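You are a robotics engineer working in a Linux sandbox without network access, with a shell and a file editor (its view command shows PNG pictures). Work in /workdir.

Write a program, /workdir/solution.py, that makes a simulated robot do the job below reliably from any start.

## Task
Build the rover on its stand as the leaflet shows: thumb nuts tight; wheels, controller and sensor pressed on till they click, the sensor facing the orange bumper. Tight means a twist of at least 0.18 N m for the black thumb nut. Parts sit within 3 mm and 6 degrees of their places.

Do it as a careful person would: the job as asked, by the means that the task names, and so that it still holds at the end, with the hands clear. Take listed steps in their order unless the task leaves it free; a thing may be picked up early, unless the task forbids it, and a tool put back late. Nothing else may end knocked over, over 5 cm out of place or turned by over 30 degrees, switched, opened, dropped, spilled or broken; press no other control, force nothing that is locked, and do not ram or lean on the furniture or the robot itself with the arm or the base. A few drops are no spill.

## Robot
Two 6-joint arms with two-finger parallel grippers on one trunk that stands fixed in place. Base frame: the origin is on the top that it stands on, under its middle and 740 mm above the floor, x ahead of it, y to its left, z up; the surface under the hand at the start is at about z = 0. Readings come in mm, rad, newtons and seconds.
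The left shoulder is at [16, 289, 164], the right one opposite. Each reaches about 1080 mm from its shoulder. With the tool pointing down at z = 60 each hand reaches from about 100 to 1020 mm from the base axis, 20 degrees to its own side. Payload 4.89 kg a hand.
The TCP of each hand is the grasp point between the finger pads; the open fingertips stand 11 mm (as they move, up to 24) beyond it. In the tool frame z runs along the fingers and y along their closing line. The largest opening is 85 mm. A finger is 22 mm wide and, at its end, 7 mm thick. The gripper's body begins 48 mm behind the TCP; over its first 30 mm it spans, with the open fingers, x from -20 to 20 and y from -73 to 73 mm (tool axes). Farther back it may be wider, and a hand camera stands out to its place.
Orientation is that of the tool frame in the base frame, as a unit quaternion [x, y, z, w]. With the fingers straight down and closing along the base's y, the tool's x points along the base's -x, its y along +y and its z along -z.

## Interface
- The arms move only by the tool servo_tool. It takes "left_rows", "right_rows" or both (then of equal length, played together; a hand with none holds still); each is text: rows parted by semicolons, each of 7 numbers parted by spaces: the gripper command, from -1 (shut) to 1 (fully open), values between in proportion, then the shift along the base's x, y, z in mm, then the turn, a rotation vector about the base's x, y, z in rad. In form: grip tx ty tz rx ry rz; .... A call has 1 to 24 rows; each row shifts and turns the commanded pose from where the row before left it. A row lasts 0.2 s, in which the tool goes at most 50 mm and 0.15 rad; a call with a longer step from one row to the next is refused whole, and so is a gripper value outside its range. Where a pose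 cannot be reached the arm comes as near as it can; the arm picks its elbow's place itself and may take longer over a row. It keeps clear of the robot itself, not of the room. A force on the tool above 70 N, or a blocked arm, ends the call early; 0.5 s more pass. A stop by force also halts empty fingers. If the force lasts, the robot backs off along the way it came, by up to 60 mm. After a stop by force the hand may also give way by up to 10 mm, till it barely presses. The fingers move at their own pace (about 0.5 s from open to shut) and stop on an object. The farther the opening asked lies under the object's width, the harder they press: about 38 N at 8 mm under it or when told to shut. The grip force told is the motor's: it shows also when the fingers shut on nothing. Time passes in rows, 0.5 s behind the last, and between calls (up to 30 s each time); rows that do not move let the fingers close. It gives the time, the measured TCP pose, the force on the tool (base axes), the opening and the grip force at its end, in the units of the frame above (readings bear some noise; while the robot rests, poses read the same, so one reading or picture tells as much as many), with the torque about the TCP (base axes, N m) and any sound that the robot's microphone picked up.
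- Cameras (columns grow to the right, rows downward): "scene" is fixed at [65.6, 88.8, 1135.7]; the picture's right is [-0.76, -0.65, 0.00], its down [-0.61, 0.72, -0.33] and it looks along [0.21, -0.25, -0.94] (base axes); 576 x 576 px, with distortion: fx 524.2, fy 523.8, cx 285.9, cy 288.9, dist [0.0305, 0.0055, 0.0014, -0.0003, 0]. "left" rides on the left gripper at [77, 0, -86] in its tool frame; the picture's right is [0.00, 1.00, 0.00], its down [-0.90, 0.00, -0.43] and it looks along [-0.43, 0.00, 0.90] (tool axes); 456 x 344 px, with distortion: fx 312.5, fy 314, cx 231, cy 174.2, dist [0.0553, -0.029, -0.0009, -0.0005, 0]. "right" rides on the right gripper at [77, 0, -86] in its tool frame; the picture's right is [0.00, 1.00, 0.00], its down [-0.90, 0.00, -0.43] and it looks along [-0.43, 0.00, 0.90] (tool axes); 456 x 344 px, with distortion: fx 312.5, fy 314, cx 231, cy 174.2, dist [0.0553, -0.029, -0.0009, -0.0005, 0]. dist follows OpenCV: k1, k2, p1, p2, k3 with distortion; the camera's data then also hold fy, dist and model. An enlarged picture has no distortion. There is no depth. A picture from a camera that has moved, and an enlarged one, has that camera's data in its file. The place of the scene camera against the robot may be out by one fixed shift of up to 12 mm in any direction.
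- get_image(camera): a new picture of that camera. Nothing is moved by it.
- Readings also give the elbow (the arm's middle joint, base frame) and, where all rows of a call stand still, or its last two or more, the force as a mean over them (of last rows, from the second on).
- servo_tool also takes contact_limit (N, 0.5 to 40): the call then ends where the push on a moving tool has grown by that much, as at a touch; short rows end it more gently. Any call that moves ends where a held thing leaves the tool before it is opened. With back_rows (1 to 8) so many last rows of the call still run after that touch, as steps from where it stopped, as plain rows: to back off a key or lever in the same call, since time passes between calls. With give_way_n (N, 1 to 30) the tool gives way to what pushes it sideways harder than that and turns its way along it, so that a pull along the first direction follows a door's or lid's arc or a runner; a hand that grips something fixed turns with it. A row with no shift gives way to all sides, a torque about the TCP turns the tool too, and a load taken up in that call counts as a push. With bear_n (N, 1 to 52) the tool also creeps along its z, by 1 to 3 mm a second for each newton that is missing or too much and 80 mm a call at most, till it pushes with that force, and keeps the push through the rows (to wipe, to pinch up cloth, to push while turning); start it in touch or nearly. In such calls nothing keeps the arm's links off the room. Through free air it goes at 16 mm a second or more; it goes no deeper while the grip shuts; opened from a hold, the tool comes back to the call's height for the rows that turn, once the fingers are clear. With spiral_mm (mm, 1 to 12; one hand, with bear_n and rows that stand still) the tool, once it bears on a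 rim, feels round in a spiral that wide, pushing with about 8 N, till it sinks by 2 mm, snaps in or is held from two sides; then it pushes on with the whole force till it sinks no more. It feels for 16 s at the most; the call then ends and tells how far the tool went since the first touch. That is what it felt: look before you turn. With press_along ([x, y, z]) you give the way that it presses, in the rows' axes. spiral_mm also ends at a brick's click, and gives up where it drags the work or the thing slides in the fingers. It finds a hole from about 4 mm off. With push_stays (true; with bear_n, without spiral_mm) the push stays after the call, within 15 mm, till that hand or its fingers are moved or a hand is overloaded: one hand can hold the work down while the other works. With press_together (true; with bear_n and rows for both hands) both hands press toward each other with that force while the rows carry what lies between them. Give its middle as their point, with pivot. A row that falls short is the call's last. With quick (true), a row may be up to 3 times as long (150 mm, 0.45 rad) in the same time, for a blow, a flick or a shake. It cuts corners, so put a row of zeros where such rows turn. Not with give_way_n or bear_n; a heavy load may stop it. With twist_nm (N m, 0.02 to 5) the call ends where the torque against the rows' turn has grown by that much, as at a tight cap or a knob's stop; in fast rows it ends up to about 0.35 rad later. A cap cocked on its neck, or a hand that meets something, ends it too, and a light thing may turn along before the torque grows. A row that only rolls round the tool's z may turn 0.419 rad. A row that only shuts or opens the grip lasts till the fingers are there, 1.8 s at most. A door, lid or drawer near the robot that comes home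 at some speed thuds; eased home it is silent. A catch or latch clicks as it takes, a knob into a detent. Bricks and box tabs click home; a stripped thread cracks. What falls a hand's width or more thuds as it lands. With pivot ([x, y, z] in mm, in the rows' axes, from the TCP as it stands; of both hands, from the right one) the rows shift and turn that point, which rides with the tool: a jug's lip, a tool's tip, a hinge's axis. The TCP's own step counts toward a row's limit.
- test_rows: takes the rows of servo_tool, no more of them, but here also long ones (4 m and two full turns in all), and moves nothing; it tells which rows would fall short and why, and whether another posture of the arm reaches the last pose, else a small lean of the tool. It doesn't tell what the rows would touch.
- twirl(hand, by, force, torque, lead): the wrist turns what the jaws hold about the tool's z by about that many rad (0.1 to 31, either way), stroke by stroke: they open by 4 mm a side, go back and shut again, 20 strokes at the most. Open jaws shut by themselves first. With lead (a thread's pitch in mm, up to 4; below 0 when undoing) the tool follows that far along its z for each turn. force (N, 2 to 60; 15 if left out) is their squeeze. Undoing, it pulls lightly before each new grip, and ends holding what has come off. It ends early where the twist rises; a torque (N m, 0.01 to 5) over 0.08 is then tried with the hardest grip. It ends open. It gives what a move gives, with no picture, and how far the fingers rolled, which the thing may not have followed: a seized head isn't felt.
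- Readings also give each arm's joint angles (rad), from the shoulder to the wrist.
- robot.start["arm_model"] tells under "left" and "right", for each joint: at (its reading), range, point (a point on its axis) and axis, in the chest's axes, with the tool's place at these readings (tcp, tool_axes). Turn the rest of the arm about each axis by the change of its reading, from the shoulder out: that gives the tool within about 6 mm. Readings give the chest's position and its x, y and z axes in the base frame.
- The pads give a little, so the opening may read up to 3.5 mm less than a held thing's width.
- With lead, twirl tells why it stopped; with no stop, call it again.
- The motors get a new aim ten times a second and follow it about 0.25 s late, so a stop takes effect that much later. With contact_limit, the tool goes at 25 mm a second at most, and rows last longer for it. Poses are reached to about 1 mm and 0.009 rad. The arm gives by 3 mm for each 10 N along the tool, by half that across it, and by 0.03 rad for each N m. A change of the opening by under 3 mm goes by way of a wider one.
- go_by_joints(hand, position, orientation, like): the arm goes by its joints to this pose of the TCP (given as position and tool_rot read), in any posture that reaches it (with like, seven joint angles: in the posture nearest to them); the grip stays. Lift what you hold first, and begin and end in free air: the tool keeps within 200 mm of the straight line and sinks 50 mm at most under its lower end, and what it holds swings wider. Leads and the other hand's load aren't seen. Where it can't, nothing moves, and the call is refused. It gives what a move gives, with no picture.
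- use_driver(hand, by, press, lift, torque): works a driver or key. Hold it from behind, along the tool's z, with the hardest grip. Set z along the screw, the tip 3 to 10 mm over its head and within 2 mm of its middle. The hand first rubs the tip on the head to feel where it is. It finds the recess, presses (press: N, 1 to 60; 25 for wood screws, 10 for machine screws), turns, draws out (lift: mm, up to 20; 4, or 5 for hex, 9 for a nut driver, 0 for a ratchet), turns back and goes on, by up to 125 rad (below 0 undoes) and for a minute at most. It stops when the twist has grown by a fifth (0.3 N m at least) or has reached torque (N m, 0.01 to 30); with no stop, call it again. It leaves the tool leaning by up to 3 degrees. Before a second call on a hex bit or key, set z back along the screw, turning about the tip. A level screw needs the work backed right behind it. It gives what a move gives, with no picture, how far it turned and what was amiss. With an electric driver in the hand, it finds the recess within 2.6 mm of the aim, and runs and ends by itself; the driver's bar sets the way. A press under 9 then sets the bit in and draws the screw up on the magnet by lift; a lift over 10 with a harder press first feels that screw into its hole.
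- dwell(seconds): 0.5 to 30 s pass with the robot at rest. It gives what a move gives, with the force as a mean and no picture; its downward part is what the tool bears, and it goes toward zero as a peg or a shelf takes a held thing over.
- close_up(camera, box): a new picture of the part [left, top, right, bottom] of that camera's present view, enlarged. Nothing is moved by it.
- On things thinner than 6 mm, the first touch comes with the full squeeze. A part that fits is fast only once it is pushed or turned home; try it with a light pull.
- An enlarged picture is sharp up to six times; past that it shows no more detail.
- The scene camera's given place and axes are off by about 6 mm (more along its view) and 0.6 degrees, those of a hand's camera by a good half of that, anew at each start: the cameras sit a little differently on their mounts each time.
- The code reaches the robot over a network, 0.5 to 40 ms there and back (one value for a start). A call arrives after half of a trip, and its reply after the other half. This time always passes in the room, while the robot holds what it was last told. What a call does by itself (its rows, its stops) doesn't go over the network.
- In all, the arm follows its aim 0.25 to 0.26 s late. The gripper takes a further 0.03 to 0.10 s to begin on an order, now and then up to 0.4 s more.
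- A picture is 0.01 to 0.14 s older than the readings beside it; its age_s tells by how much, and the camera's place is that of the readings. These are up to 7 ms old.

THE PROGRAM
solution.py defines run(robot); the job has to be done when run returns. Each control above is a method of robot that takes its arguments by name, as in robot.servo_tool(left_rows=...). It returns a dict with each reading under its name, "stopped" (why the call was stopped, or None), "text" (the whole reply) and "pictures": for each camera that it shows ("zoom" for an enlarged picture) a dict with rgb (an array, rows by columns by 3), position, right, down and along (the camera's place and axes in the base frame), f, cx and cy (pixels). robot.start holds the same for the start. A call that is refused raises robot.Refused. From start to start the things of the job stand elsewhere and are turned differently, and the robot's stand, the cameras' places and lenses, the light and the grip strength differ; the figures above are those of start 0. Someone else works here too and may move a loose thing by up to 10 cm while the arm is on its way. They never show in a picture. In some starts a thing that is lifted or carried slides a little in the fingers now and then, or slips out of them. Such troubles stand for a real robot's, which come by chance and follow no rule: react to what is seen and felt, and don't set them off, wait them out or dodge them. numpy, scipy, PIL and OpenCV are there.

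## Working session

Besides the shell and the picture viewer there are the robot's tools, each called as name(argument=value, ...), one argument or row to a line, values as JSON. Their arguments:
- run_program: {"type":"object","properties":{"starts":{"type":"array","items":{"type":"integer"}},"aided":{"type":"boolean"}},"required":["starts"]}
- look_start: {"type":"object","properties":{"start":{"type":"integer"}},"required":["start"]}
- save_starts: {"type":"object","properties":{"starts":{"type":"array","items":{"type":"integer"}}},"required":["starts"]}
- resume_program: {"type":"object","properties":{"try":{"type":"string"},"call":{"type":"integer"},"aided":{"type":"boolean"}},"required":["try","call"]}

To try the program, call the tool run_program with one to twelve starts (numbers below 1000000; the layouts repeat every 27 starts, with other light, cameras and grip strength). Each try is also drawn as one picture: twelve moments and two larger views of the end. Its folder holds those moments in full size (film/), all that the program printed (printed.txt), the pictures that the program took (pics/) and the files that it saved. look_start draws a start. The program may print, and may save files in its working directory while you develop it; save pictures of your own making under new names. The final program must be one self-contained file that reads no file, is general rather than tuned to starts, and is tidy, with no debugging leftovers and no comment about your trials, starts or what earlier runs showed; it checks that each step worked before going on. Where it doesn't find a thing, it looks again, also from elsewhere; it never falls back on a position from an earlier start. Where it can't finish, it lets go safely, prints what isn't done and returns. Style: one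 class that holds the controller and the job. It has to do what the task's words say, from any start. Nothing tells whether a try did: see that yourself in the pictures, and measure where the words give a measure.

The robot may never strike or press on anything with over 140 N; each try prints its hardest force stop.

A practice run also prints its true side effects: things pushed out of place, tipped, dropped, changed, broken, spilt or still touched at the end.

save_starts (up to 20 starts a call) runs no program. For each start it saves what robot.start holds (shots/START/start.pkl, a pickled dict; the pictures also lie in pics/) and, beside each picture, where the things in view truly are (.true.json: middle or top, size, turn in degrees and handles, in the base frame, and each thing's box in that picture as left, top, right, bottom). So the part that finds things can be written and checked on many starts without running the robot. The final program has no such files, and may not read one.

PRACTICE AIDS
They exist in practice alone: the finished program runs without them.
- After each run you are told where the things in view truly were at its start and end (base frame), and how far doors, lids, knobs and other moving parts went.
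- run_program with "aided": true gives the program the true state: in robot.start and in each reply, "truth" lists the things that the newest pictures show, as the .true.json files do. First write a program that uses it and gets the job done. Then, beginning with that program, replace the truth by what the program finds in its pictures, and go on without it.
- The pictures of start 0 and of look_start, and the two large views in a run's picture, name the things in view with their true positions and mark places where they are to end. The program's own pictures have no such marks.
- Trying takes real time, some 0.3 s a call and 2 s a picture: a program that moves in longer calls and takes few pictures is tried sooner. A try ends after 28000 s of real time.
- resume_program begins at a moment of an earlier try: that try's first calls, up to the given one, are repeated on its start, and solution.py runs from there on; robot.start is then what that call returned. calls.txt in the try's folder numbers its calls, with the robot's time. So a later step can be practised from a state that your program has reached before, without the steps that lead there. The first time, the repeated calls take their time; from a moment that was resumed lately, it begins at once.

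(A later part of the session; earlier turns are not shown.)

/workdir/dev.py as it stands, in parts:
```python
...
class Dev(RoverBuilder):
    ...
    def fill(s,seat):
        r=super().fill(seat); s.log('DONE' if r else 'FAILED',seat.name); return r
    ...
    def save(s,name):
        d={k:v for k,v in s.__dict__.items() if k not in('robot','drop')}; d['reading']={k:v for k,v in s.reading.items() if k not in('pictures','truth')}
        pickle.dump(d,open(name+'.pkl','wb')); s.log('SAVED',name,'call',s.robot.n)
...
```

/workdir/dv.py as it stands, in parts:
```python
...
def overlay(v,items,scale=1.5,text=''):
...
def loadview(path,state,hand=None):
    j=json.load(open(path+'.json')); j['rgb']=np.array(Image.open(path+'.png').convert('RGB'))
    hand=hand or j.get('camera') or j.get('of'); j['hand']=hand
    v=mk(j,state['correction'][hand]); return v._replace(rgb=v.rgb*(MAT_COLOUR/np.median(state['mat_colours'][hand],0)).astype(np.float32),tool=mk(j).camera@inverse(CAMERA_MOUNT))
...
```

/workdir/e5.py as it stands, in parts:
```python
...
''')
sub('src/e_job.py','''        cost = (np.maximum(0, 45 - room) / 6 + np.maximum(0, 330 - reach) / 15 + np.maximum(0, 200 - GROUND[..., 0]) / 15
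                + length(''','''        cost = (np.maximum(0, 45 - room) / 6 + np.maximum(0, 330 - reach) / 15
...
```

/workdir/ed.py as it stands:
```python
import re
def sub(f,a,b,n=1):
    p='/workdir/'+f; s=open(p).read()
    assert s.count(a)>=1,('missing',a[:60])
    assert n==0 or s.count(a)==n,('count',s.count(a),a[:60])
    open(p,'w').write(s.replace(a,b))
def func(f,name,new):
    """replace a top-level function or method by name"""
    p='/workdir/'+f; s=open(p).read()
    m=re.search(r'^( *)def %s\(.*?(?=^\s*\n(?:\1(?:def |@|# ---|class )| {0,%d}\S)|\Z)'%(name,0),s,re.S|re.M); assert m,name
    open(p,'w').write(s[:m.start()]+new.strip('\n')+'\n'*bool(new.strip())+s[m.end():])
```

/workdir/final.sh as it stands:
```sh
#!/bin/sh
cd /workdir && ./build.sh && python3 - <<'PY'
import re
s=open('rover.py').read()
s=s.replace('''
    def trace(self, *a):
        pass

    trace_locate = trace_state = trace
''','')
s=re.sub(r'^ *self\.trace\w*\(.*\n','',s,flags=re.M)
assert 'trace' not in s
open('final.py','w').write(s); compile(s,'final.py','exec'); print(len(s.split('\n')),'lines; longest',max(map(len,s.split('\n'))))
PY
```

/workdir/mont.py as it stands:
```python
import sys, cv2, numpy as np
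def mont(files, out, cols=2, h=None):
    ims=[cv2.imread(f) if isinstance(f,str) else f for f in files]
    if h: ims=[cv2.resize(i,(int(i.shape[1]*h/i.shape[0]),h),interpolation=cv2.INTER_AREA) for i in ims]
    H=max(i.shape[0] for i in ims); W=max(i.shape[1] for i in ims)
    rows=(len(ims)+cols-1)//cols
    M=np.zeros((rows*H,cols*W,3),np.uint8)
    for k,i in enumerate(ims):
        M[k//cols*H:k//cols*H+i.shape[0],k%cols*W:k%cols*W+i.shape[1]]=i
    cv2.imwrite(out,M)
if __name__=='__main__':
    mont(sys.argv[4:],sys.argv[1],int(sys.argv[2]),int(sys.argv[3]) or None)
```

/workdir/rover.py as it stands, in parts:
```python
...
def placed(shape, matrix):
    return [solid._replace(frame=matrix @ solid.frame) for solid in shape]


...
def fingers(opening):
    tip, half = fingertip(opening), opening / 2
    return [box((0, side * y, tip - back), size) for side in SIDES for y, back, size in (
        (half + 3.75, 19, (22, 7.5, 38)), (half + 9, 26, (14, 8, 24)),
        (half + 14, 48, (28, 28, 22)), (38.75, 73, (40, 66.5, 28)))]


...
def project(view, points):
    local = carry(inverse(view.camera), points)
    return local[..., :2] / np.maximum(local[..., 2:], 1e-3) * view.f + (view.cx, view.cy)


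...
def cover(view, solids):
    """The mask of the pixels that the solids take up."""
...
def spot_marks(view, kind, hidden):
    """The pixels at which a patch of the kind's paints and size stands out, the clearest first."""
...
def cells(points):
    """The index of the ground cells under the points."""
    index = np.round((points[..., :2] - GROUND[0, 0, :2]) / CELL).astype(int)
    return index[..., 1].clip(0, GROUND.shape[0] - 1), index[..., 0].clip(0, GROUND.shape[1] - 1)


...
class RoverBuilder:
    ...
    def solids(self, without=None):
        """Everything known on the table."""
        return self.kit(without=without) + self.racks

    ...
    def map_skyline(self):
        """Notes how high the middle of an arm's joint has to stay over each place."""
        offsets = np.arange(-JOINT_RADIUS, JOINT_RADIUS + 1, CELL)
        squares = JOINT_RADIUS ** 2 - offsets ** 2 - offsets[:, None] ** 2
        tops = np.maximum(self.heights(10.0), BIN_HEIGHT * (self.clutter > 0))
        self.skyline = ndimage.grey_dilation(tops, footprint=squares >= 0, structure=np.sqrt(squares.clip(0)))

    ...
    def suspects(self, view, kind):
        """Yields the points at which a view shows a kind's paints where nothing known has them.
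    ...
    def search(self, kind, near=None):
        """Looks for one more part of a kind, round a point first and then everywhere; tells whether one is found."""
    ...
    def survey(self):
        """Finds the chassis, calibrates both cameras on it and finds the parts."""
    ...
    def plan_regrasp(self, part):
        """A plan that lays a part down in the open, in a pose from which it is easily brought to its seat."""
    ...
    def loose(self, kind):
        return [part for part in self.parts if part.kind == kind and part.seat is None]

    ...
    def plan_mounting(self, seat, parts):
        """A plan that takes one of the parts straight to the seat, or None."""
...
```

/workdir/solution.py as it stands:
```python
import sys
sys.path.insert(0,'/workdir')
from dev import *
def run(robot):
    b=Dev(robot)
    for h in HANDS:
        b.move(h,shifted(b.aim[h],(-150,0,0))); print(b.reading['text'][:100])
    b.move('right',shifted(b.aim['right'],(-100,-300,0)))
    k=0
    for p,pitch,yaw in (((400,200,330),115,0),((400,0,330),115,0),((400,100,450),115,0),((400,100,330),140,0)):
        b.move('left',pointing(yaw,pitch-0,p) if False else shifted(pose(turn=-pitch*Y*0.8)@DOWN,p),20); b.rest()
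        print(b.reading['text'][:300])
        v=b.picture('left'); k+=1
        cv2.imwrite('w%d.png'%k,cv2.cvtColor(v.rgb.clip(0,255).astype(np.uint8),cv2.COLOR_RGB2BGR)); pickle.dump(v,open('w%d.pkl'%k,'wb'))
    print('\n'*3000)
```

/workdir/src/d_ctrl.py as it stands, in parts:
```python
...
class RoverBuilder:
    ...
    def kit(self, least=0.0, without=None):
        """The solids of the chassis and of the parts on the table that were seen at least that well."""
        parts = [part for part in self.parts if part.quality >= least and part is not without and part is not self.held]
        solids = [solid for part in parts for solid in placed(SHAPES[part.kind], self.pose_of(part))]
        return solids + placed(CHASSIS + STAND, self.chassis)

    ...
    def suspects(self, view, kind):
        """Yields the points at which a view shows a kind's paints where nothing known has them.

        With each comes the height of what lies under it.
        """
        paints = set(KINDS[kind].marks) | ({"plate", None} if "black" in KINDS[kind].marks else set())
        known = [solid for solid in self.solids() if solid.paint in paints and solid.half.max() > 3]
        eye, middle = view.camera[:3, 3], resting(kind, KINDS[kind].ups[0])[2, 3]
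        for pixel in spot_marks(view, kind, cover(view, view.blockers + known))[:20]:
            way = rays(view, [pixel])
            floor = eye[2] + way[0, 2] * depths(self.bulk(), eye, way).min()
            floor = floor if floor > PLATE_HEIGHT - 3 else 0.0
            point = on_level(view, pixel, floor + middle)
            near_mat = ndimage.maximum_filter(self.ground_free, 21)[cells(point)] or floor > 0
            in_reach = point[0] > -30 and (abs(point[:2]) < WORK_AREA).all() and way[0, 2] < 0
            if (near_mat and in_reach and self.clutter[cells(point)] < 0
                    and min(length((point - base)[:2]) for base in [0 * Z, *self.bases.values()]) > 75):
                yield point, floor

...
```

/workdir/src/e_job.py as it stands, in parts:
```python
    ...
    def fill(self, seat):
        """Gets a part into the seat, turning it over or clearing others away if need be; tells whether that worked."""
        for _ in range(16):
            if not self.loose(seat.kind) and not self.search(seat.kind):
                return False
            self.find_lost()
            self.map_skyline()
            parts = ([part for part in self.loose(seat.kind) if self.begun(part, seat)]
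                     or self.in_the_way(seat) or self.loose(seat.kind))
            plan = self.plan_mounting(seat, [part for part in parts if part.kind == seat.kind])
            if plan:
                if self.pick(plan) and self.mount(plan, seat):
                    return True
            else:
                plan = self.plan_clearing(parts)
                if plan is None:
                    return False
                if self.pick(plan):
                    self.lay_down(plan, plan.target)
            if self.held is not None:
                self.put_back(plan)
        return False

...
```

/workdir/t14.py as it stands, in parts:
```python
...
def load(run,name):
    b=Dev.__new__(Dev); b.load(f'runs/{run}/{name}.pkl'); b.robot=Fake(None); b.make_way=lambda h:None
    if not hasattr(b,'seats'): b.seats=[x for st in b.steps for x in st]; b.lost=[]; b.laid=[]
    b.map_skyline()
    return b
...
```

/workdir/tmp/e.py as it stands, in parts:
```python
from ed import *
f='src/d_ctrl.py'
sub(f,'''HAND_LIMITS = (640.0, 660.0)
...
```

```bash
cd /workdir && python3 - <<'E'
import re,glob,collections
for d,pm in (('runs/025_start120',6),('runs/025_start118',5),('runs/025_start81',4)):
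    L=[l for l in open(d+'/printed.txt') if l.strip()]
    seg=[]
    for l in L:
        seg.append(l)
        m=re.search(r'(DONE|FAILED) (.*)',l)
        if m:
            t=''.join(seg)
            if t.count('PLAN')==pm and 'nut' in m[2]:
                print('==',d); print(''.join(x[:135].rstrip()+'\n' for x in seg if not re.search('chassis o|sight o|weigh|test:|touch gap|bear gap|twirl [23]|found',x)))
            seg=[]
E
```

```text
== runs/025_start120
[1109] PLAN nut left cost 19.6 from [381. 234.   9.] lean 0 0 roll 16 -17 tcp [  0.    0.  -18.3] w 26 40 34
[1128]   grip o72 a0.91 s0.76 [ 0.92 -0.4   0.13] [ 0.01 -0.24 -0.  ]
[1133] PLAN nut left cost 17.3 from [370. 215.   9.] lean 45 45 roll -32 -112 tcp [  9.4  -0.  -17. ] w 26 40 34
[1150]   grip o74 a0.88 s0.90 [-0.86 -0.52  1.42] [ 0.03 -0.97  0.07]
A nut is not where it should be; looking for it.
[1156] SEARCH nut [370. 215.  13.]
[1171]   locate nut o75 [369.74 216.19  12.06  58.43 -86.82  85.28] up [ 0.92 -0.39 -0.03] a0.95 s1.00 276
[1171] PLAN nut left cost 8.6 from [370. 216.  13.] lean 0 0 roll -77 12 tcp [17.3 -0.   3. ] w 26 40 34
[1191]   grip o79 a0.90 s0.77 [ 0.43 -0.44  0.06] [0.   0.04 0.04]
[1196] PLAN nut left cost 8.7 from [370. 215.  13.] lean 0 0 roll 12 72 tcp [17.3 -0.   3. ] w 26 40 34
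[1211]   grip o81 a0.90 s0.84 [ 0.07 -0.52  0.03] [ 0.    0.06 -0.06]
[1216] PLAN nut left cost 4.8 from [370. 215.  13.] lean 45 45 roll 47 -112 tcp [15. -0. 18.] w 26 40 34
[1232]   grip o83 a0.87 s0.91 [-1.85 -0.68  5.23] [-0.03  4.69  0.07]
[1237] PLAN nut left cost 0.0 from [370. 215.   9.] lean 0 0 roll -2 -1 tcp [-0.  -0.  20.3] w 26 40 34
[1253]   grip o85 a0.95 s0.89 [ 0.16 -0.55  0.05] [ 0.   -0.03 -0.  ]
[1264]    started [0.28 0.62 5.19] gap 5.5 [89.8 34.9 61.7] F [1.6, 3.2, 3.9] T [-0.01, 0.03, 0.05] o 26.3 29.9
[1336]    twirl 19.722 gap 4.3 [89.  34.2 60.5] F [-0.4, 0.4, 0.9] T [-0.01, 0.01, 0.01] o 38.8 0.0
   #931 stop: the twist at the wrist rose to the torque asked for
[1391]    twirl 10.821 gap 2.0 [88.7 33.9 58.2] F [0.4, -0.5, -0.2] T [-0.01, -0.03, 0.0] o 39.2 0.0
[1395]   seat o87 a0.96 s1.00 [ 0.25  0.35 -0.35] [-0.3  -0.27  0.  ]
[1395] DONE rear right thumb nut

== runs/025_start118
[1128] PLAN nut right cost 16.5 from [ 347. -206.    9.] lean 45 45 roll -20 107 tcp [  9.4  -0.  -17. ] w 26 40 34
[1146]   grip o71 a0.89 s0.89 [-1.93 -0.1   2.93] [ 0.02 -1.1   0.03]
[1151] PLAN nut right cost 8.2 from [ 425. -205.   13.] lean 47 45 roll -114 -39 tcp [19.3  5.2 12.4] w 26 40 34
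A nut is not where it should be; looking for it.
[1161] SEARCH nut [ 425. -205.   13.]
[1175]   locate nut o73 [ 430.85 -208.49   12.9   -60.03  -82.92  -86.19] up [0.94 0.35 0.01] a0.90 s1.00 270
[1175] PLAN nut right cost 6.4 from [ 431. -208.   13.] lean 61 30 roll 63 6 tcp [16.3  4.4 17.2] w 26 40 34
A nut is not where it should be; looking for it.
[1191] SEARCH nut [ 430.85 -208.49   13.  ]
[1207]   locate nut o77 [ 496.3  -217.54   12.44   52.48  -75.51   43.49] up [0.99 0.12 0.02] a0.91 s1.00 300
[1207] PLAN nut right cost 4.7 from [ 496. -218.   13.] lean 30 60 roll 70 58 tcp [18.4 -0.  13.6] w 26 40 34
[1232]   grip o81 a0.90 s0.95 [-0.83 -0.01 -0.04] [-0.    0.18 -0.03]
[1237] PLAN nut right cost 0.0 from [ 495. -220.    9.] lean 0 0 roll 6 -6 tcp [-0.   0.  20.3] w 26 40 34
[1253]   grip o83 a0.96 s0.78 [-0.37  0.12 -0.05] [ 0.01  0.04 -0.  ]
[1264]    started [ 0.04 -0.9   4.49] gap 4.4 [88.  33.1 60.9] F [2.4, -0.4, 5.2] T [-0.07, 0.08, 0.02] o 25.2 34.9
[1329]    twirl 16.581 gap 2.1 [88.2 32.8 58.6] F [-0.2, -0.6, -0.1] T [-0.02, 0.0, -0.01] o 38.3 0.0
   #913 stop: the twist at the wrist rose to the torque asked for
[1394]    twirl 13.945 gap -0.7 [88.5 33.4 55.8] F [0.5, 0.3, 0.1] T [-0.05, 0.0, -0.01] o 38.3 0.0
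[1398]   seat o85 a0.92 s1.00 [ 0.3 -0.4 -0.3] [ 0.05 -0.26  0.  ]
[1398] DONE rear right thumb nut

== runs/025_start81
[1099] PLAN nut right cost 15.3 from [ 135. -206.    9.] lean 60 30 roll -15 -21 tcp [ 14.2  -0.  -13.9] w 26 40 34
[1121]   grip o68 a0.94 s0.87 [-0.05 -0.38  1.37] [ 0.01 -0.32  0.01]
[1126] PLAN nut right cost 8.5 from [ 395. -200.   13.] lean 0 0 roll -14 46 tcp [17.3 -0.   3. ] w 26 40 34
[1142]   grip o70 a0.95 s0.86 [-0.25 -0.41 -0.01] [0.   0.14 0.22]
[1148] PLAN nut right cost 7.3 from [ 395. -200.   13.] lean 30 60 roll -145 -46 tcp [15.  -0.  11.6] w 26 32 34
[1166]   grip o72 a0.93 s0.88 [-0.37 -0.33  1.89] [-0.    1.34 -0.01]
[1171] PLAN nut right cost 0.0 from [ 395. -200.    9.] lean 0 0 roll 1 -6 tcp [-0.  -0.  20.3] w 26 40 34
[1187]   grip o74 a0.92 s0.89 [ 0.32 -0.25  0.05] [ 0.02 -0.07 -0.  ]
[1198]    started [-0.9   0.65  4.78] gap 5.2 [87.9 34.  61.3] F [-4.2, 0.3, 2.7] T [0.04, -0.02, 0.03] o 25.7 37.6
[1272]    twirl 19.722 gap 2.1 [87.3 32.7 58.2] F [-1.1, 0.4, -0.6] T [-0.02, -0.01, 0.0] o 38.5 0.1
   #856 stop: the twist at the wrist rose to the torque asked for
[1327]    twirl 10.804 gap -0.3 [88.3 33.2 55.8] F [-0.9, -0.2, -0.1] T [0.02, -0.03, 0.02] o 38.5 0.1
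[1330]   seat o76 a0.96 s1.00 [-0.79 -0.72 -0.44] [ 0.38 -0.36 -0.  ]
[1330] DONE rear right thumb nut
```

```bash
cd /workdir && cat dv.py | head -40; ls runs/025_start115/pics | grep png | awk -F_ '$1>972' | sort -n | tr '\n' ' '
```

```text
from rover import *
import rover, pickle
from mont import mont
np.set_printoptions(precision=2,suppress=True,linewidth=200)
def mk(p,fix=np.eye(4)):
    R=Rotation.from_matrix(np.array([p['right'],p['down'],p['along']]).T).as_matrix()
    M=np.eye(4); M[:3,:3]=R; M[:3,3]=p['position']
    return View(p['hand'],p['rgb'].astype(np.float32),M@fix,p['f'],p['cx']-.5,p['cy']-.5,None,[])
def overlay(v,items,scale=1.5,text=''):
    im=cv2.resize(np.clip(v.rgb[:,:,::-1],0,255).astype(np.uint8),None,fx=scale,fy=scale,interpolation=cv2.INTER_CUBIC)
    im=(255*(im/255.)**0.7).astype(np.uint8)
    for shape,M in items:
        eye=v.camera[:3,3]; P,N,c=visible_outline(shape,carry(inverse(M),eye),length(eye-M[:3,3])/v.f*7,placed(v.blockers,inverse(M))); P=P[c]
        for u in project(v,carry(M,P)):
            if abs(u).max()<2000: cv2.circle(im,tuple(np.round(((u+.5)*scale-.5)*8).astype(int).tolist()),6,(255,0,255),-1,cv2.LINE_AA,3)
    cv2.putText(im,text,(3,14),0,0.5,(0,255,255),1)
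    return im
def show(M): return np.r_[M[:3,3],turn_between(np.eye(4),M)].round(2)
def gain(v):
    w=v.rgb; m=(w[...,1]>1.08*w[...,0])&(w[...,1]>1.1*w[...,2]); return (MAT_COLOUR/np.median(w[m],0)).astype(np.float32)
def truth(st):
    import json,glob
    seen={}
    for f in sorted(glob.glob(f'/workdir/shots/{st}/pics/*.true.json')):
        for t in json.load(open(f))['things']: seen[(t['name'],tuple(t['centre']))]=t
    return list(seen.values())
import json
from PIL import Image
def loadview(path,state,hand=None):
    j=json.load(open(path+'.json')); j['rgb']=np.array(Image.open(path+'.png').convert('RGB'))
    hand=hand or j.get('camera') or j.get('of'); j['hand']=hand
    v=mk(j,state['correction'][hand]); return v._replace(rgb=v.rgb*(MAT_COLOUR/np.median(state['mat_colours'][hand],0)).astype(np.float32),tool=mk(j).camera@inverse(CAMERA_MOUNT))
def fitdims(items,make,p0,names,reaches=(2,1.2,.8,.6)):
    """items: list of (views,pose). fits shared dims and a pose for each item"""
    p=np.array(p0,float); poses=[M for _,M in items]
    for reach in reaches:
        sh=make(p)
        poses=[fit_pose(vs,sh,M,(1,1,.5,1,1,1),(reach,reach)).pose for (vs,_),M in zip(items,poses)]
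        data=[]
        for (vs,_),M in zip(items,poses):
973_zoom.png 976_zoom.png 979_zoom.png 988_zoom.png 989_zoom.png 992_zoom.png 995_zoom.png 998_zoom.png 1001_zoom.png 1008_zoom.png 1031_zoom.png 1040_zoom.png 1043_zoom.png 1044_zoom.png 1048_zoom.png 1051_zoom.png 1054_zoom.png 1057_zoom.png 1060_zoom.png 1061_zoom.png 1065_zoom.png 1068_zoom.png 1071_zoom.png 1074_zoom.png 1075_zoom.png 1078_zoom.png 1079_zoom.png 1082_zoom.png 1085_zoom.png 1088_zoom.png 1091_zoom.png 1095_zoom.png 1104_zoom.png 1109_zoom.png 1113_zoom.png 1117_zoom.png 1123_zoom.png 1127_zoom.png 1131_zoom.png 1135_zoom.png 1139_zoom.png 1144_zoom.png 1149_zoom.png 1152_zoom.png 1155_zoom.png 1158_zoom.png 1159_zoom.png 1160_zoom.png 1164_zoom.png 1167_zoom.png 1170_zoom.png 1173_zoom.png 1174_zoom.png 1177_zoom.png 1180_zoom.png 1183_zoom.png 1184_zoom.png 1187_zoom.png 1190_zoom.png 1193_zoom.png 1199_zoom.png 1203_zoom.png 1207_zoom.png 1212_zoom.png 1218_zoom.png 1226_zoom.png 1230_zoom.png 1234_zoom.png 1238_zoom.png 1242_zoom.png 1246_zoom.png 
```

```bash
cd /workdir && cat > t42.py <<'E'
from t14 import *
b=load('025_start115','fail'); st=b.__dict__
ims=[]
for n in (976,979,988,989,992,995,998,1001,1008,1031,1040,1043):
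    p=f'runs/025_start115/pics/{n}_zoom'
    j=json.load(open(p+'.json'))
    hand='right' if j['position'][1]<0 else 'left'
    v=loadview(p,st,hand); v=v._replace(blockers=placed(fingers(85),v.tool))
    w=np.array([140,-317,34.]); px=project(v,w)
    paints=set(KINDS['wheel'].marks)|{'plate',None}
    known=[s for s in b.solids() if s.paint in paints and s.half.max()>3]
    hid=cover(v,v.blockers+known)
    sp=spot_marks(v,'wheel',hid)
    print(n,hand,round(v.f),px.round(),[tuple(map(int,q)) for q in sp[:6]],[p[0].round() for p in b.suspects(v,'wheel')])
    im=overlay(v,[],1,str(n)); im[hid]=im[hid]*0.6+(80,0,0)
    for q in sp: cv2.circle(im,tuple(map(int,q)),6,(0,0,255),1)
    cv2.circle(im,tuple(map(int,px)),3,(0,255,255),-1); cv2.imwrite(f'tmp/s{len(ims):02d}.png',im); ims.append(f'tmp/s{len(ims):02d}.png')
print(b.clutter[cells(w)], b.ground_free[cells(w)])
os.system('python3 mont.py tmp/a.jpg 4 330 '+' '.join(ims))
E
python3 t42.py
```

```text
976 right 1058 [1217. -664.] [(0, 286), (455, 220)] [array([ 396., -129.,   28.]), array([ 322., -136.,   28.])]
979 right 1058 [1223. -662.] [(0, 270), (455, 221)] [array([ 395., -131.,   28.]), array([ 321., -135.,   28.])]
988 right 774 [ 987. -506.] [(0, 172), (444, 145)] [array([ 409., -135.,   28.]), array([ 310., -137.,   28.])]
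989 right 319 [543. -13.] [(166, 257), (283, 250)] [array([ 394., -139.,   28.]), array([ 331., -141.,   28.])]
992 right 1058 [1235. -676.] [(0, 258), (455, 215)] [array([ 395., -132.,   28.]), array([ 321., -135.,   28.])]
995 right 1058 [1235. -676.] [(0, 257), (455, 215)] [array([ 395., -132.,   28.]), array([ 320., -135.,   28.])]
998 right 1058 [1240. -682.] [(0, 275)] [array([ 396., -128.,   28.])]
1001 right 1058 [1246. -680.] [(0, 282)] [array([ 396., -128.,   28.])]
1008 right 1035 [1016. -545.] [] []
1031 right 1043 [249. 193.] [(455, 0)] []
1040 right 319 [232. 175.] [(275, 118), (455, 232), (455, 103)] []
1043 right 319 [235. 171.] [(51, 4), (116, 0), (273, 125), (455, 67), (289, 33)] [array([  69., -519.,   28.])]
-148.66068747318505 True
```

View /workdir/tmp/a.jpg

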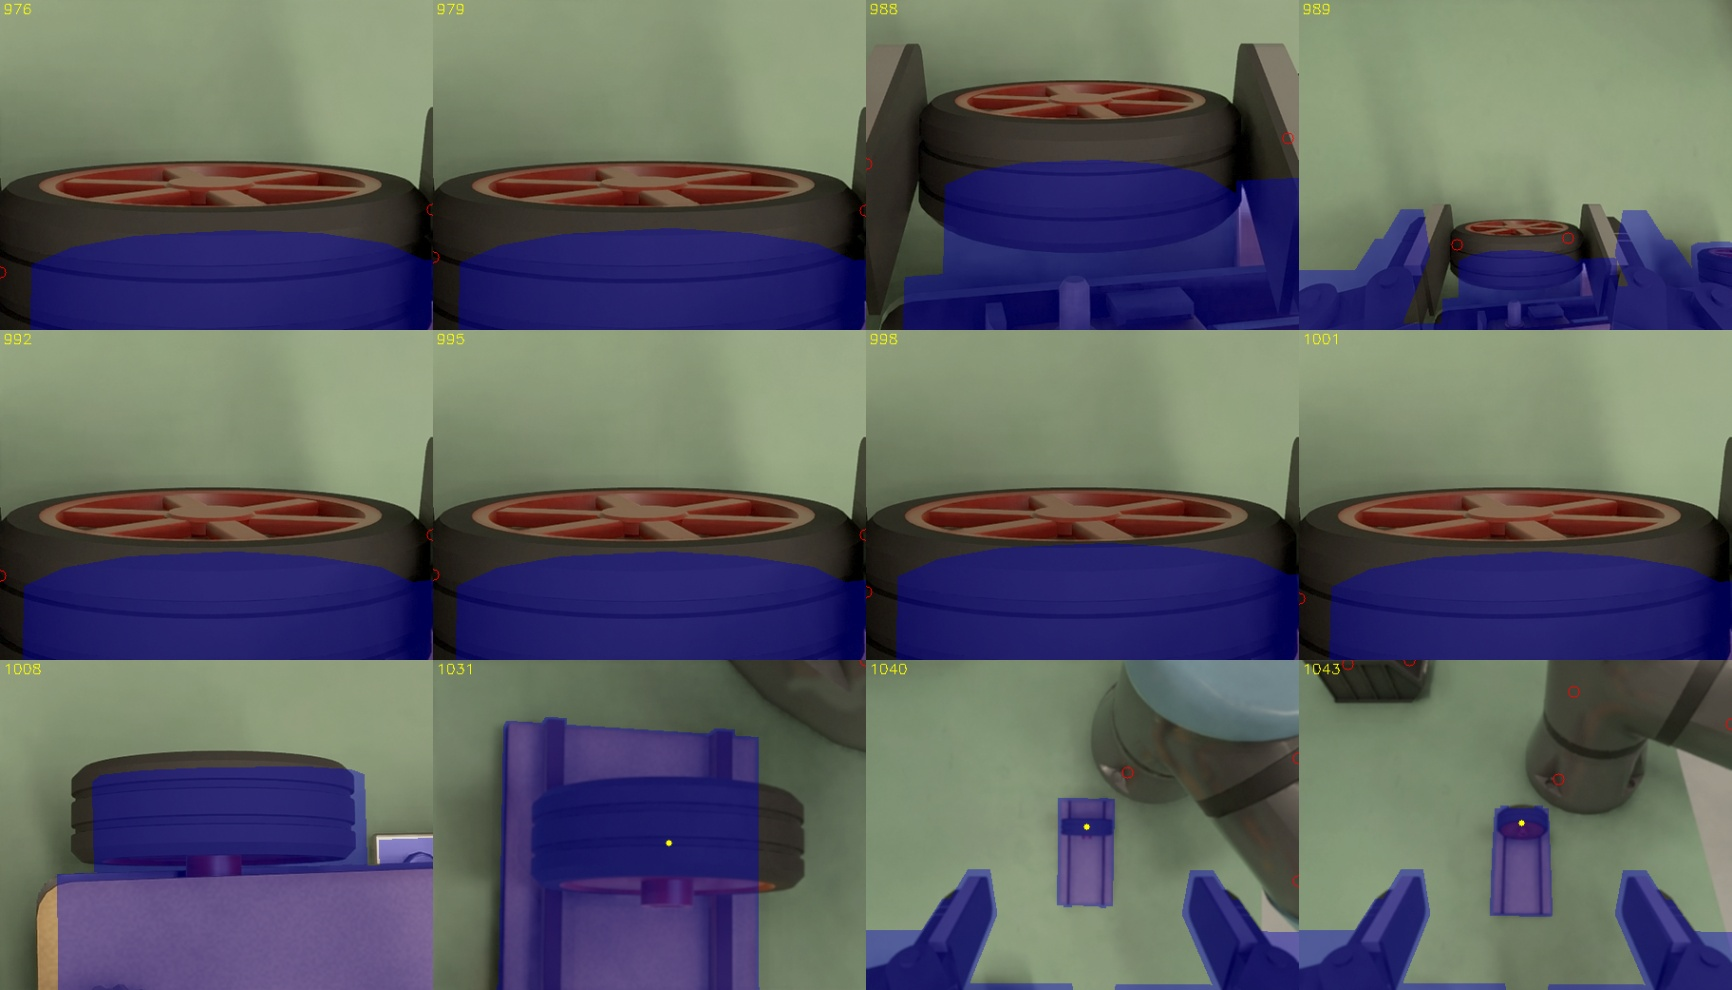

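```bash
cd /workdir && PYTHONPATH=. python3 - <<'E'
from ed import *
sub('src/d_ctrl.py','known = [solid for solid in self.solids() if solid.paint in paints','known = [solid for solid in self.kit() if solid.paint in paints')
sub('src/e_job.py','''        for _ in range(16):
            if not self.loose''','''        for _ in range(24):
            if not self.loose''')
E
./final.sh; sed -i 's/for s in b.solids() if/for s in b.kit() if/; s/for n in (976.*/for n in (1040,1043,1044,1048,1051,1054,1057,1060,1065,1068,1071,1074):/' t42.py; python3 t42.py | cut -c1-250
```

```text
1962 lines; longest 120
1040 right 319 [232. 175.] [(233, 175), (276, 117), (455, 232), (455, 103)] [array([ 139., -317.,   28.])]
1043 right 319 [235. 171.] [(233, 175), (51, 4), (116, 0), (309, 135), (455, 67), (289, 33)] [array([ 142., -316.,   28.]), array([  69., -519.,   28.])]
1044 right 1346 [ 14. 726.] [(239, 346)] []
1048 right 319 [234. 183.] [(237, 179), (289, 237), (152, 304)] [array([ 143., -319.,   28.])]
1051 right 319 [ 61. 115.] [(63, 117), (0, 0), (34, 63), (320, 20)] [array([ 142., -317.,   28.])]
1054 right 319 [  49. -102.] [(302, 250), (181, 293), (130, 306), (394, 251)] []
1057 right 319 [296. -85.] [(50, 60), (53, 134), (38, 256), (99, 134), (95, 57)] []
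1060 right 319 [219. 136.] [(19, 262), (161, 116), (129, 63), (455, 25), (217, 139), (268, 70)] [array([ 143., -319.,   28.]), array([  46., -249.,   28.])]
1065 left 319 [-89. 111.] [(455, 89), (141, 9)] []
1068 left 319 [-136. -112.] [(154, 250), (247, 252), (251, 322)] []
1071 left 319 [-390.  -96.] [(350, 346), (277, 132), (282, 50), (330, 51), (361, 202), (436, 273)] []
1074 left 319 [-249.  135.] [(345, 346), (308, 114), (433, 271), (26, 61), (343, 59), (194, 65)] [array([ 43., 254.,  28.])]
-148.66068747318505 True
```

```bash
cd /workdir && cp final.py solution.py && md5sum solution.py
```

```text
b95fd26b7e58c33f581b399630ad85db  solution.py
```

run_program(
  starts=[14,15,16,17,18,19],
)

```text
start 14: the program ran to its end; ended at 1461 s after 969 calls; force stops 0; side effects: none; picture: runs/029_start14/film.png
truly, at the start (base frame, mm): yellow gear motor middle [199.0, 140.0, 11.0], turned -17.0 degrees; yellow gear motor middle [327.0, 281.0, 11.0], turned -172.0 degrees; yellow gear motor middle [172.0, -13.0, 11.0], turned -36.0 degrees; yellow gear motor middle [128.0, -86.0, 11.0], turned -169.0 degrees; blue battery pack middle [298.0, 380.0, 10.0], turned 175.0 degrees; wooden deck middle [387.0, -282.0, 26.0], turned -16.0 degrees; white spacer middle [350.0, 148.0, 12.0], turned -109.0 degrees; white spacer middle [556.0, 258.0, 12.0], turned 4.0 degrees; white spacer middle [280.0, -88.0, 12.0], turned 50.0 degrees; white spacer middle [396.0, 126.0, 12.0], turned -18.0 degrees; rover wheel middle [129.0, 244.0, 34.0], turned -17.0 degrees; rover wheel middle [147.0, 301.0, 34.0], turned 163.0 degrees; rover wheel middle [230.0, -250.0, 34.0], turned 13.0 degrees; rover wheel middle [243.0, -309.0, 34.0], turned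 -167.0 degrees; black thumb nut middle [265.0, 149.0, 9.0], turned 108.0 degrees; black thumb nut middle [112.0, -218.0, 9.0], turned 51.0 degrees
truly, at the end (base frame, mm): wooden deck middle [301.0, 49.0, 93.0], turned -90.0 degrees; white spacer middle [389.0, 84.0, 55.0], turned 42.0 degrees; rover wheel middle [366.0, -24.0, 54.0], turned -179.0 degrees; rover wheel middle [366.0, 123.0, 54.0], turned -178.0 degrees; rover wheel middle [235.0, -24.0, 54.0], turned 0.0 degrees; rover wheel middle [235.0, 123.0, 54.0], turned -1.0 degrees; black thumb nut middle [211.0, 84.0, 80.0], turned 84.0 degrees; black thumb nut middle [389.0, 84.0, 80.0], turned -69.0 degrees; black thumb nut middle [389.0, 16.0, 80.0], turned -112.0 degrees; black thumb nut middle [211.0, 16.0, 80.0], turned 26.0 degrees; green controller middle [337.0, 49.0, 80.0], turned 90.0 degrees; distance sensor middle [268.0, 49.0, 125.0], turned -90.0 degrees; small stock bin middle [350.0, 580.0, 35.0], turned -90.0 degrees; small stock bin middle [350.0, -480.0, 35.0], turned -90.0 degrees
A wheel is not where it should be; looking for it.
The rover is built.

start 15: the program ran to its end; ended at 1347 s after 877 calls; force stops 0; side effects: none; picture: runs/029_start15/film.png
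truly, at the start (base frame, mm): yellow gear motor middle [206.0, 77.0, 11.0], turned 11.0 degrees; yellow gear motor middle [282.0, 149.0, 11.0], turned 156.0 degrees; yellow gear motor middle [338.0, -174.0, 11.0], turned 21.0 degrees; yellow gear motor middle [213.0, -215.0, 11.0], turned 149.0 degrees; blue battery pack middle [106.0, 167.0, 10.0], turned 91.0 degrees; wooden deck middle [406.0, -393.0, 26.0], turned -86.0 degrees; white spacer middle [364.0, 153.0, 12.0], turned -141.0 degrees; white spacer middle [404.0, 204.0, 12.0], turned 13.0 degrees; white spacer middle [301.0, 84.0, 12.0], turned -125.0 degrees; white spacer middle [396.0, 314.0, 12.0], turned 74.0 degrees; rover wheel middle [241.0, 287.0, 34.0], turned -31.0 degrees; rover wheel middle [272.0, 338.0, 34.0], turned 149.0 degrees; rover wheel middle [221.0, -341.0, 34.0], turned 11.0 degrees; rover wheel middle [233.0, -399.0, 34.0], turned -169.0 degrees; black thumb nut middle [105.0, -48.0, 9.0], turned -150.0 degrees; black thumb nut middle [174.0, -126.0, 9.0], turned -142.0 degrees
truly, at the end (base frame, mm): wooden deck middle [299.0, -50.0, 93.0], turned -90.0 degrees; rover wheel middle [233.0, 23.0, 54.0], turned 1.0 degrees; rover wheel middle [234.0, -123.0, 54.0], turned 1.0 degrees; rover wheel middle [365.0, -123.0, 54.0], turned -1.0 degrees; rover wheel middle [366.0, 23.0, 54.0], turned -1.0 degrees; black thumb nut middle [389.0, -84.0, 80.0], turned 146.0 degrees; black thumb nut middle [211.0, -16.0, 80.0], turned 172.0 degrees; black thumb nut middle [389.0, -16.0, 80.0], turned -170.0 degrees; black thumb nut middle [211.0, -84.0, 80.0], turned -103.0 degrees; green controller middle [335.0, -50.0, 80.0], turned 90.0 degrees; distance sensor middle [267.0,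 -50.0, 125.0], turned -90.0 degrees; small stock bin middle [350.0, -580.0, 35.0], turned -90.0 degrees; small stock bin middle [350.0, 480.0, 35.0], turned -90.0 degrees
The rover is built.

start 16: the program ran to its end; ended at 1593 s after 1200 calls; force stops 0; side effects: none; picture: runs/029_start16/film.png
truly, at the start (base frame, mm): yellow gear motor middle [176.0, 167.0, 11.0], turned -5.0 degrees; yellow gear motor middle [203.0, 250.0, 11.0], turned 175.0 degrees; yellow gear motor middle [93.0, -52.0, 11.0], turned 25.0 degrees; yellow gear motor middle [127.0, -126.0, 11.0], turned -180.0 degrees; blue battery pack middle [345.0, 202.0, 10.0], turned -100.0 degrees; wooden deck middle [396.0, -256.0, 26.0], turned -106.0 degrees; white spacer middle [343.0, 480.0, 12.0], turned -44.0 degrees; white spacer middle [350.0, 252.0, 12.0], turned -91.0 degrees; white spacer middle [322.0, 304.0, 12.0], turned 116.0 degrees; white spacer middle [365.0, 348.0, 12.0], turned -165.0 degrees; rover wheel middle [181.0, -220.0, 34.0], turned 8.0 degrees; rover wheel middle [189.0, -279.0, 34.0], turned -172.0 degrees; black thumb nut middle [-30.0, -171.0, 9.0], turned 30.0 degrees; black thumb nut middle [80.0, 158.0, 9.0], turned -56.0 degrees; black thumb nut middle [376.0, 70.0, 9.0], turned 134.0 degrees; black thumb nut middle [22.0, -232.0, 9.0], turned 145.0 degrees
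truly, at the end (base frame, mm): wooden deck middle [250.0, 50.0, 93.0], turned -90.0 degrees; rover wheel middle [316.0, -23.0, 54.0], turned -178.0 degrees; rover wheel middle [316.0, 123.0, 54.0], turned -180.0 degrees; rover wheel middle [185.0, -24.0, 54.0], turned -1.0 degrees; rover wheel middle [184.0, 123.0, 54.0], turned -1.0 degrees; black thumb nut middle [339.0, 84.0, 80.0], turned -125.0 degrees; black thumb nut middle [161.0, 84.0, 80.0], turned -115.0 degrees; black thumb nut middle [161.0, 16.0, 80.0], turned 126.0 degrees; black thumb nut middle [339.0, 16.0, 80.0], turned 159.0 degrees; green controller middle [286.0, 50.0, 80.0], turned 90.0 degrees; distance sensor middle [218.0, 50.0, 125.0], turned -90.0 degrees; small stock bin middle [300.0, 580.0, 35.0], turned -90.0 degrees; small stock bin middle [300.0, -480.0, 35.0], turned -90.0 degrees
The rover is built.

start 17: the program ran to its end; ended at 933 s after 858 calls; force stops 0; side effects: none; picture: runs/029_start17/film.png
truly, at the start (base frame, mm): yellow gear motor middle [257.0, 64.0, 11.0], turned -23.0 degrees; yellow gear motor middle [74.0, 122.0, 11.0], turned 151.0 degrees; yellow gear motor middle [251.0, -196.0, 11.0], turned -3.0 degrees; yellow gear motor middle [120.0, -241.0, 11.0], turned 168.0 degrees; blue battery pack middle [373.0, 38.0, 10.0], turned -154.0 degrees; wooden deck middle [409.0, -436.0, 26.0], turned -89.0 degrees; white spacer middle [1.0, 178.0, 12.0], turned -66.0 degrees; white spacer middle [470.0, 159.0, 12.0], turned 98.0 degrees; white spacer middle [162.0, 283.0, 12.0], turned 141.0 degrees; white spacer middle [189.0, 346.0, 12.0], turned -165.0 degrees; rover wheel middle [299.0, 183.0, 34.0], turned -13.0 degrees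; rover wheel middle [312.0, 242.0, 34.0], turned 167.0 degrees; rover wheel middle [171.0, -333.0, 34.0], turned 2.0 degrees; rover wheel middle [176.0, -370.0, 30.0], turned 162.0 degrees; black thumb nut middle [190.0, -147.0, 9.0], turned -91.0 degrees; black thumb nut middle [392.0, -273.0, 9.0], turned 90.0 degrees
truly, at the end (base frame, mm): yellow gear motor middle [205.0, 7.0, 55.0], turned 0.0 degrees; yellow gear motor middle [206.0, -106.0, 55.0], turned 0.0 degrees; yellow gear motor middle [251.0, -196.0, 11.0], turned -3.0 degrees; yellow gear motor middle [297.0, -106.0, 55.0], turned -180.0 degrees; blue battery pack middle [251.0, -49.0, 54.0], turned -89.0 degrees; wooden deck middle [409.0, -436.0, 26.0], turned -89.0 degrees; white spacer middle [1.0, 178.0, 12.0], turned -66.0 degrees; white spacer middle [470.0, 159.0, 12.0], turned 98.0 degrees; rover wheel middle [299.0, 183.0, 34.0], turned -13.0 degrees; rover wheel middle [312.0, 242.0, 34.0], turned 167.0 degrees; black thumb nut middle [362.0, 49.0, 9.0], turned -141.0 degrees; black thumb nut middle [392.0, -273.0, 9.0], turned 90.0 degrees; black thumb nut middle [124.0, -57.0, 9.0], turned 138.0 degrees; black thumb nut middle [340.0, -218.0, 9.0], turned -150.0 degrees; green controller middle [407.0, -147.0, 9.0], turned -54.0 degrees; distance sensor middle [390.0, 298.0, 14.0], turned 128.0 degrees
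A nut is not where it should be; looking for it.
Not done: rear right motor, front left spacer, front right spacer, rear left spacer, rear right spacer, deck, front left thumb nut, front right thumb nut, rear left thumb nut, rear right thumb nut, front left wheel, front right wheel, rear left wheel, rear right wheel, controller, sensor.

start 18: the program ran to its end; ended at 2028 s after 1491 calls; force stops 0; side effects: none; picture: runs/029_start18/film.png
truly, at the start (base frame, mm): yellow gear motor middle [194.0, 46.0, 11.0], turned 32.0 degrees; yellow gear motor middle [215.0, 121.0, 11.0], turned -162.0 degrees; yellow gear motor middle [292.0, -169.0, 11.0], turned -18.0 degrees; yellow gear motor middle [152.0, -193.0, 11.0], turned -174.0 degrees; blue battery pack middle [358.0, 108.0, 10.0], turned 120.0 degrees; wooden deck middle [435.0, -440.0, 26.0], turned -92.0 degrees; white spacer middle [464.0, -156.0, 12.0], turned 26.0 degrees; white spacer middle [232.0, 196.0, 12.0], turned 28.0 degrees; white spacer middle [154.0, 200.0, 12.0], turned 63.0 degrees; rover wheel middle [217.0, 258.0, 34.0], turned -1.0 degrees; rover wheel middle [218.0, 318.0, 34.0], turned 179.0 degrees; rover wheel middle [275.0, -386.0, 34.0], turned -29.0 degrees; black thumb nut middle [381.0, -284.0, 9.0], turned -165.0 degrees; black thumb nut middle [472.0, -332.0, 9.0], turned -5.0 degrees; black thumb nut middle [156.0, -42.0, 9.0], turned -163.0 degrees; green controller middle [468.0, 109.0, 9.0], turned 119.0 degrees
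truly, at the end (base frame, mm): wooden deck middle [301.0, -50.0, 93.0], turned -90.0 degrees; white spacer middle [212.0, -84.0, 55.0], turned -27.0 degrees; rover wheel middle [366.0, -123.0, 54.0], turned -180.0 degrees; rover wheel middle [366.0, 24.0, 54.0], turned -177.0 degrees; rover wheel middle [235.0, -123.0, 54.0], turned -1.0 degrees; rover wheel middle [234.0, 24.0, 54.0], turned -1.0 degrees; black thumb nut middle [211.0, -84.0, 80.0], turned 170.0 degrees; black thumb nut middle [211.0, -16.0, 80.0], turned -14.0 degrees; black thumb nut middle [389.0, -16.0, 80.0], turned -16.0 degrees; black thumb nut middle [389.0, -84.0, 80.0], turned 148.0 degrees; green controller middle [337.0, -50.0, 80.0], turned 90.0 degrees; distance sensor middle [268.0, -50.0, 125.0], turned -90.0 degrees; small stock bin middle [350.0, -580.0, 35.0], turned -90.0 degrees; small stock bin middle [350.0, 480.0, 35.0], turned -90.0 degrees
A spacer is not where it should be; looking for it.
The rover is built.

start 19: the program ran to its end; ended at 1509 s after 1055 calls; force stops 0; side effects: none; picture: runs/029_start19/film.png
truly, at the start (base frame, mm): yellow gear motor middle [181.0, 80.0, 11.0], turned 16.0 degrees; yellow gear motor middle [244.0, 162.0, 11.0], turned -174.0 degrees; yellow gear motor middle [189.0, -69.0, 11.0], turned 11.0 degrees; yellow gear motor middle [213.0, -135.0, 11.0], turned 151.0 degrees; blue battery pack middle [358.0, 188.0, 10.0], turned 58.0 degrees; wooden deck middle [567.0, -309.0, 26.0], turned 162.0 degrees; white spacer middle [324.0, -159.0, 12.0], turned 165.0 degrees; white spacer middle [436.0, 185.0, 12.0], turned -135.0 degrees; white spacer middle [340.0, -120.0, 12.0], turned -34.0 degrees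; white spacer middle [455.0, 229.0, 12.0], turned 12.0 degrees; rover wheel middle [109.0, 222.0, 34.0], turned -24.0 degrees; rover wheel middle [134.0, 277.0, 34.0], turned 156.0 degrees; rover wheel middle [344.0, -277.0, 34.0], turned -7.0 degrees; rover wheel middle [337.0, -337.0, 34.0], turned 173.0 degrees; black thumb nut middle [240.0, -279.0, 9.0], turned 19.0 degrees; black thumb nut middle [136.0, -233.0, 9.0], turned 65.0 degrees
truly, at the end (base frame, mm): wooden deck middle [300.0, -1.0, 93.0], turned -90.0 degrees; white spacer middle [390.0, 33.0, 55.0], turned -153.0 degrees; white spacer middle [390.0, -34.0, 55.0], turned 56.0 degrees; rover wheel middle [366.0, -74.0, 54.0], turned -180.0 degrees; rover wheel middle [366.0, 73.0, 54.0], turned -179.0 degrees; rover wheel middle [235.0, -74.0, 54.0], turned 0.0 degrees; rover wheel middle [235.0, 73.0, 54.0], turned 0.0 degrees; black thumb nut middle [389.0, 34.0, 80.0], turned 20.0 degrees; black thumb nut middle [211.0, 34.0, 80.0], turned 1.0 degrees; black thumb nut middle [211.0, -34.0, 80.0], turned 116.0 degrees; black thumb nut middle [389.0, -34.0, 80.0], turned -29.0 degrees; green controller middle [336.0, -1.0, 80.0], turned -90.0 degrees; distance sensor middle [268.0, -1.0, 125.0], turned -90.0 degrees; small stock bin middle [350.0, 530.0, 35.0], turned -90.0 degrees; small stock bin middle [350.0, -530.0, 35.0], turned -90.0 degrees
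A motor is not where it should be; looking for it.
The rover is built.
```

View /workdir/runs/029_start17/film.png

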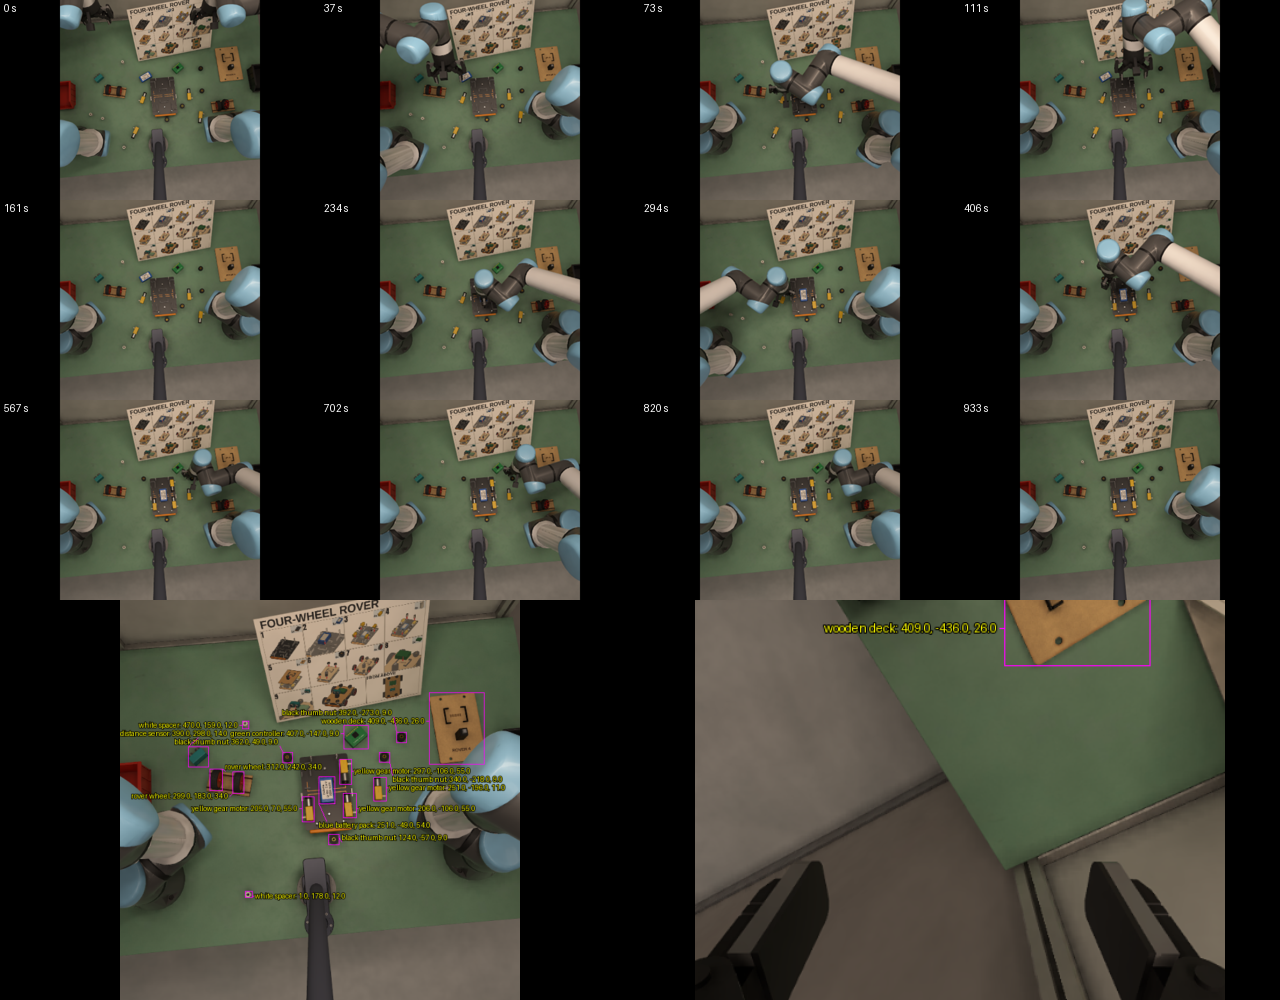

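```bash
cd /workdir; awk '{print $1,$2,$4}' runs/029_start17/calls.txt | awk '{c[$3]++; if(NR%60==0){printf "%s %s:",$1,$2; for(k in c) printf " %s=%d",k,c[k]; print ""; delete c}}'; tail -30 runs/029_start17/calls.txt | awk '{printf "%s ",$4}'
```

```text
60 48.9: dwell=6 close_up=31 test_rows=9 servo_tool=14
120 107.5: dwell=6 servo_tool=13 test_rows=12 close_up=29
180 161.6: servo_tool=16 test_rows=15 close_up=29
240 234.2: dwell=14 test_rows=12 close_up=16 servo_tool=18
300 297.5: dwell=10 test_rows=5 close_up=15 servo_tool=30
360 361.8: dwell=11 test_rows=6 servo_tool=27 close_up=16
420 442.7: dwell=10 test_rows=10 close_up=13 servo_tool=27
480 508.1: dwell=9 test_rows=8 servo_tool=31 close_up=12
540 569.5: dwell=10 close_up=13 servo_tool=30 test_rows=7
600 635.1: dwell=10 close_up=11 servo_tool=30 test_rows=9
660 704.6: dwell=7 test_rows=9 servo_tool=33 close_up=11
720 773.1: dwell=7 test_rows=10 servo_tool=33 close_up=10
780 840.5: dwell=7 test_rows=9 servo_tool=33 close_up=11
840 913.1: dwell=7 close_up=9 test_rows=11 servo_tool=33
test_rows servo_tool dwell close_up servo_tool servo_tool servo_tool servo_tool test_rows test_rows servo_tool dwell close_up servo_tool servo_tool close_up servo_tool dwell close_up servo_tool servo_tool test_rows servo_tool dwell close_up servo_tool servo_tool servo_tool servo_tool servo_tool 
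```

```bash
cd /workdir && cat > solution.py <<'E'
import sys
sys.path.insert(0,'/workdir')
from dev import *
def run(robot):
    b=Dev(robot)
    try:
        ok=b.survey(); b.save('survey')
        for k,seat in enumerate(b.seats[:4]):
            if not b.fill(seat): b.save('fail'); return
        b.save('seat3'); b.map_skyline(); p=b.plan_mounting(b.seats[4],b.loose('motor')); print(p)
        if not p: print(b.plan_regrasp(b.loose('motor')[0]))
    except Exception:
        import traceback; traceback.print_exc(file=sys.stdout); b.save('fail')
    finally:
        print('cpu',time.process_time()); print('\n'*3000)
E
```

```text
(no output)
```

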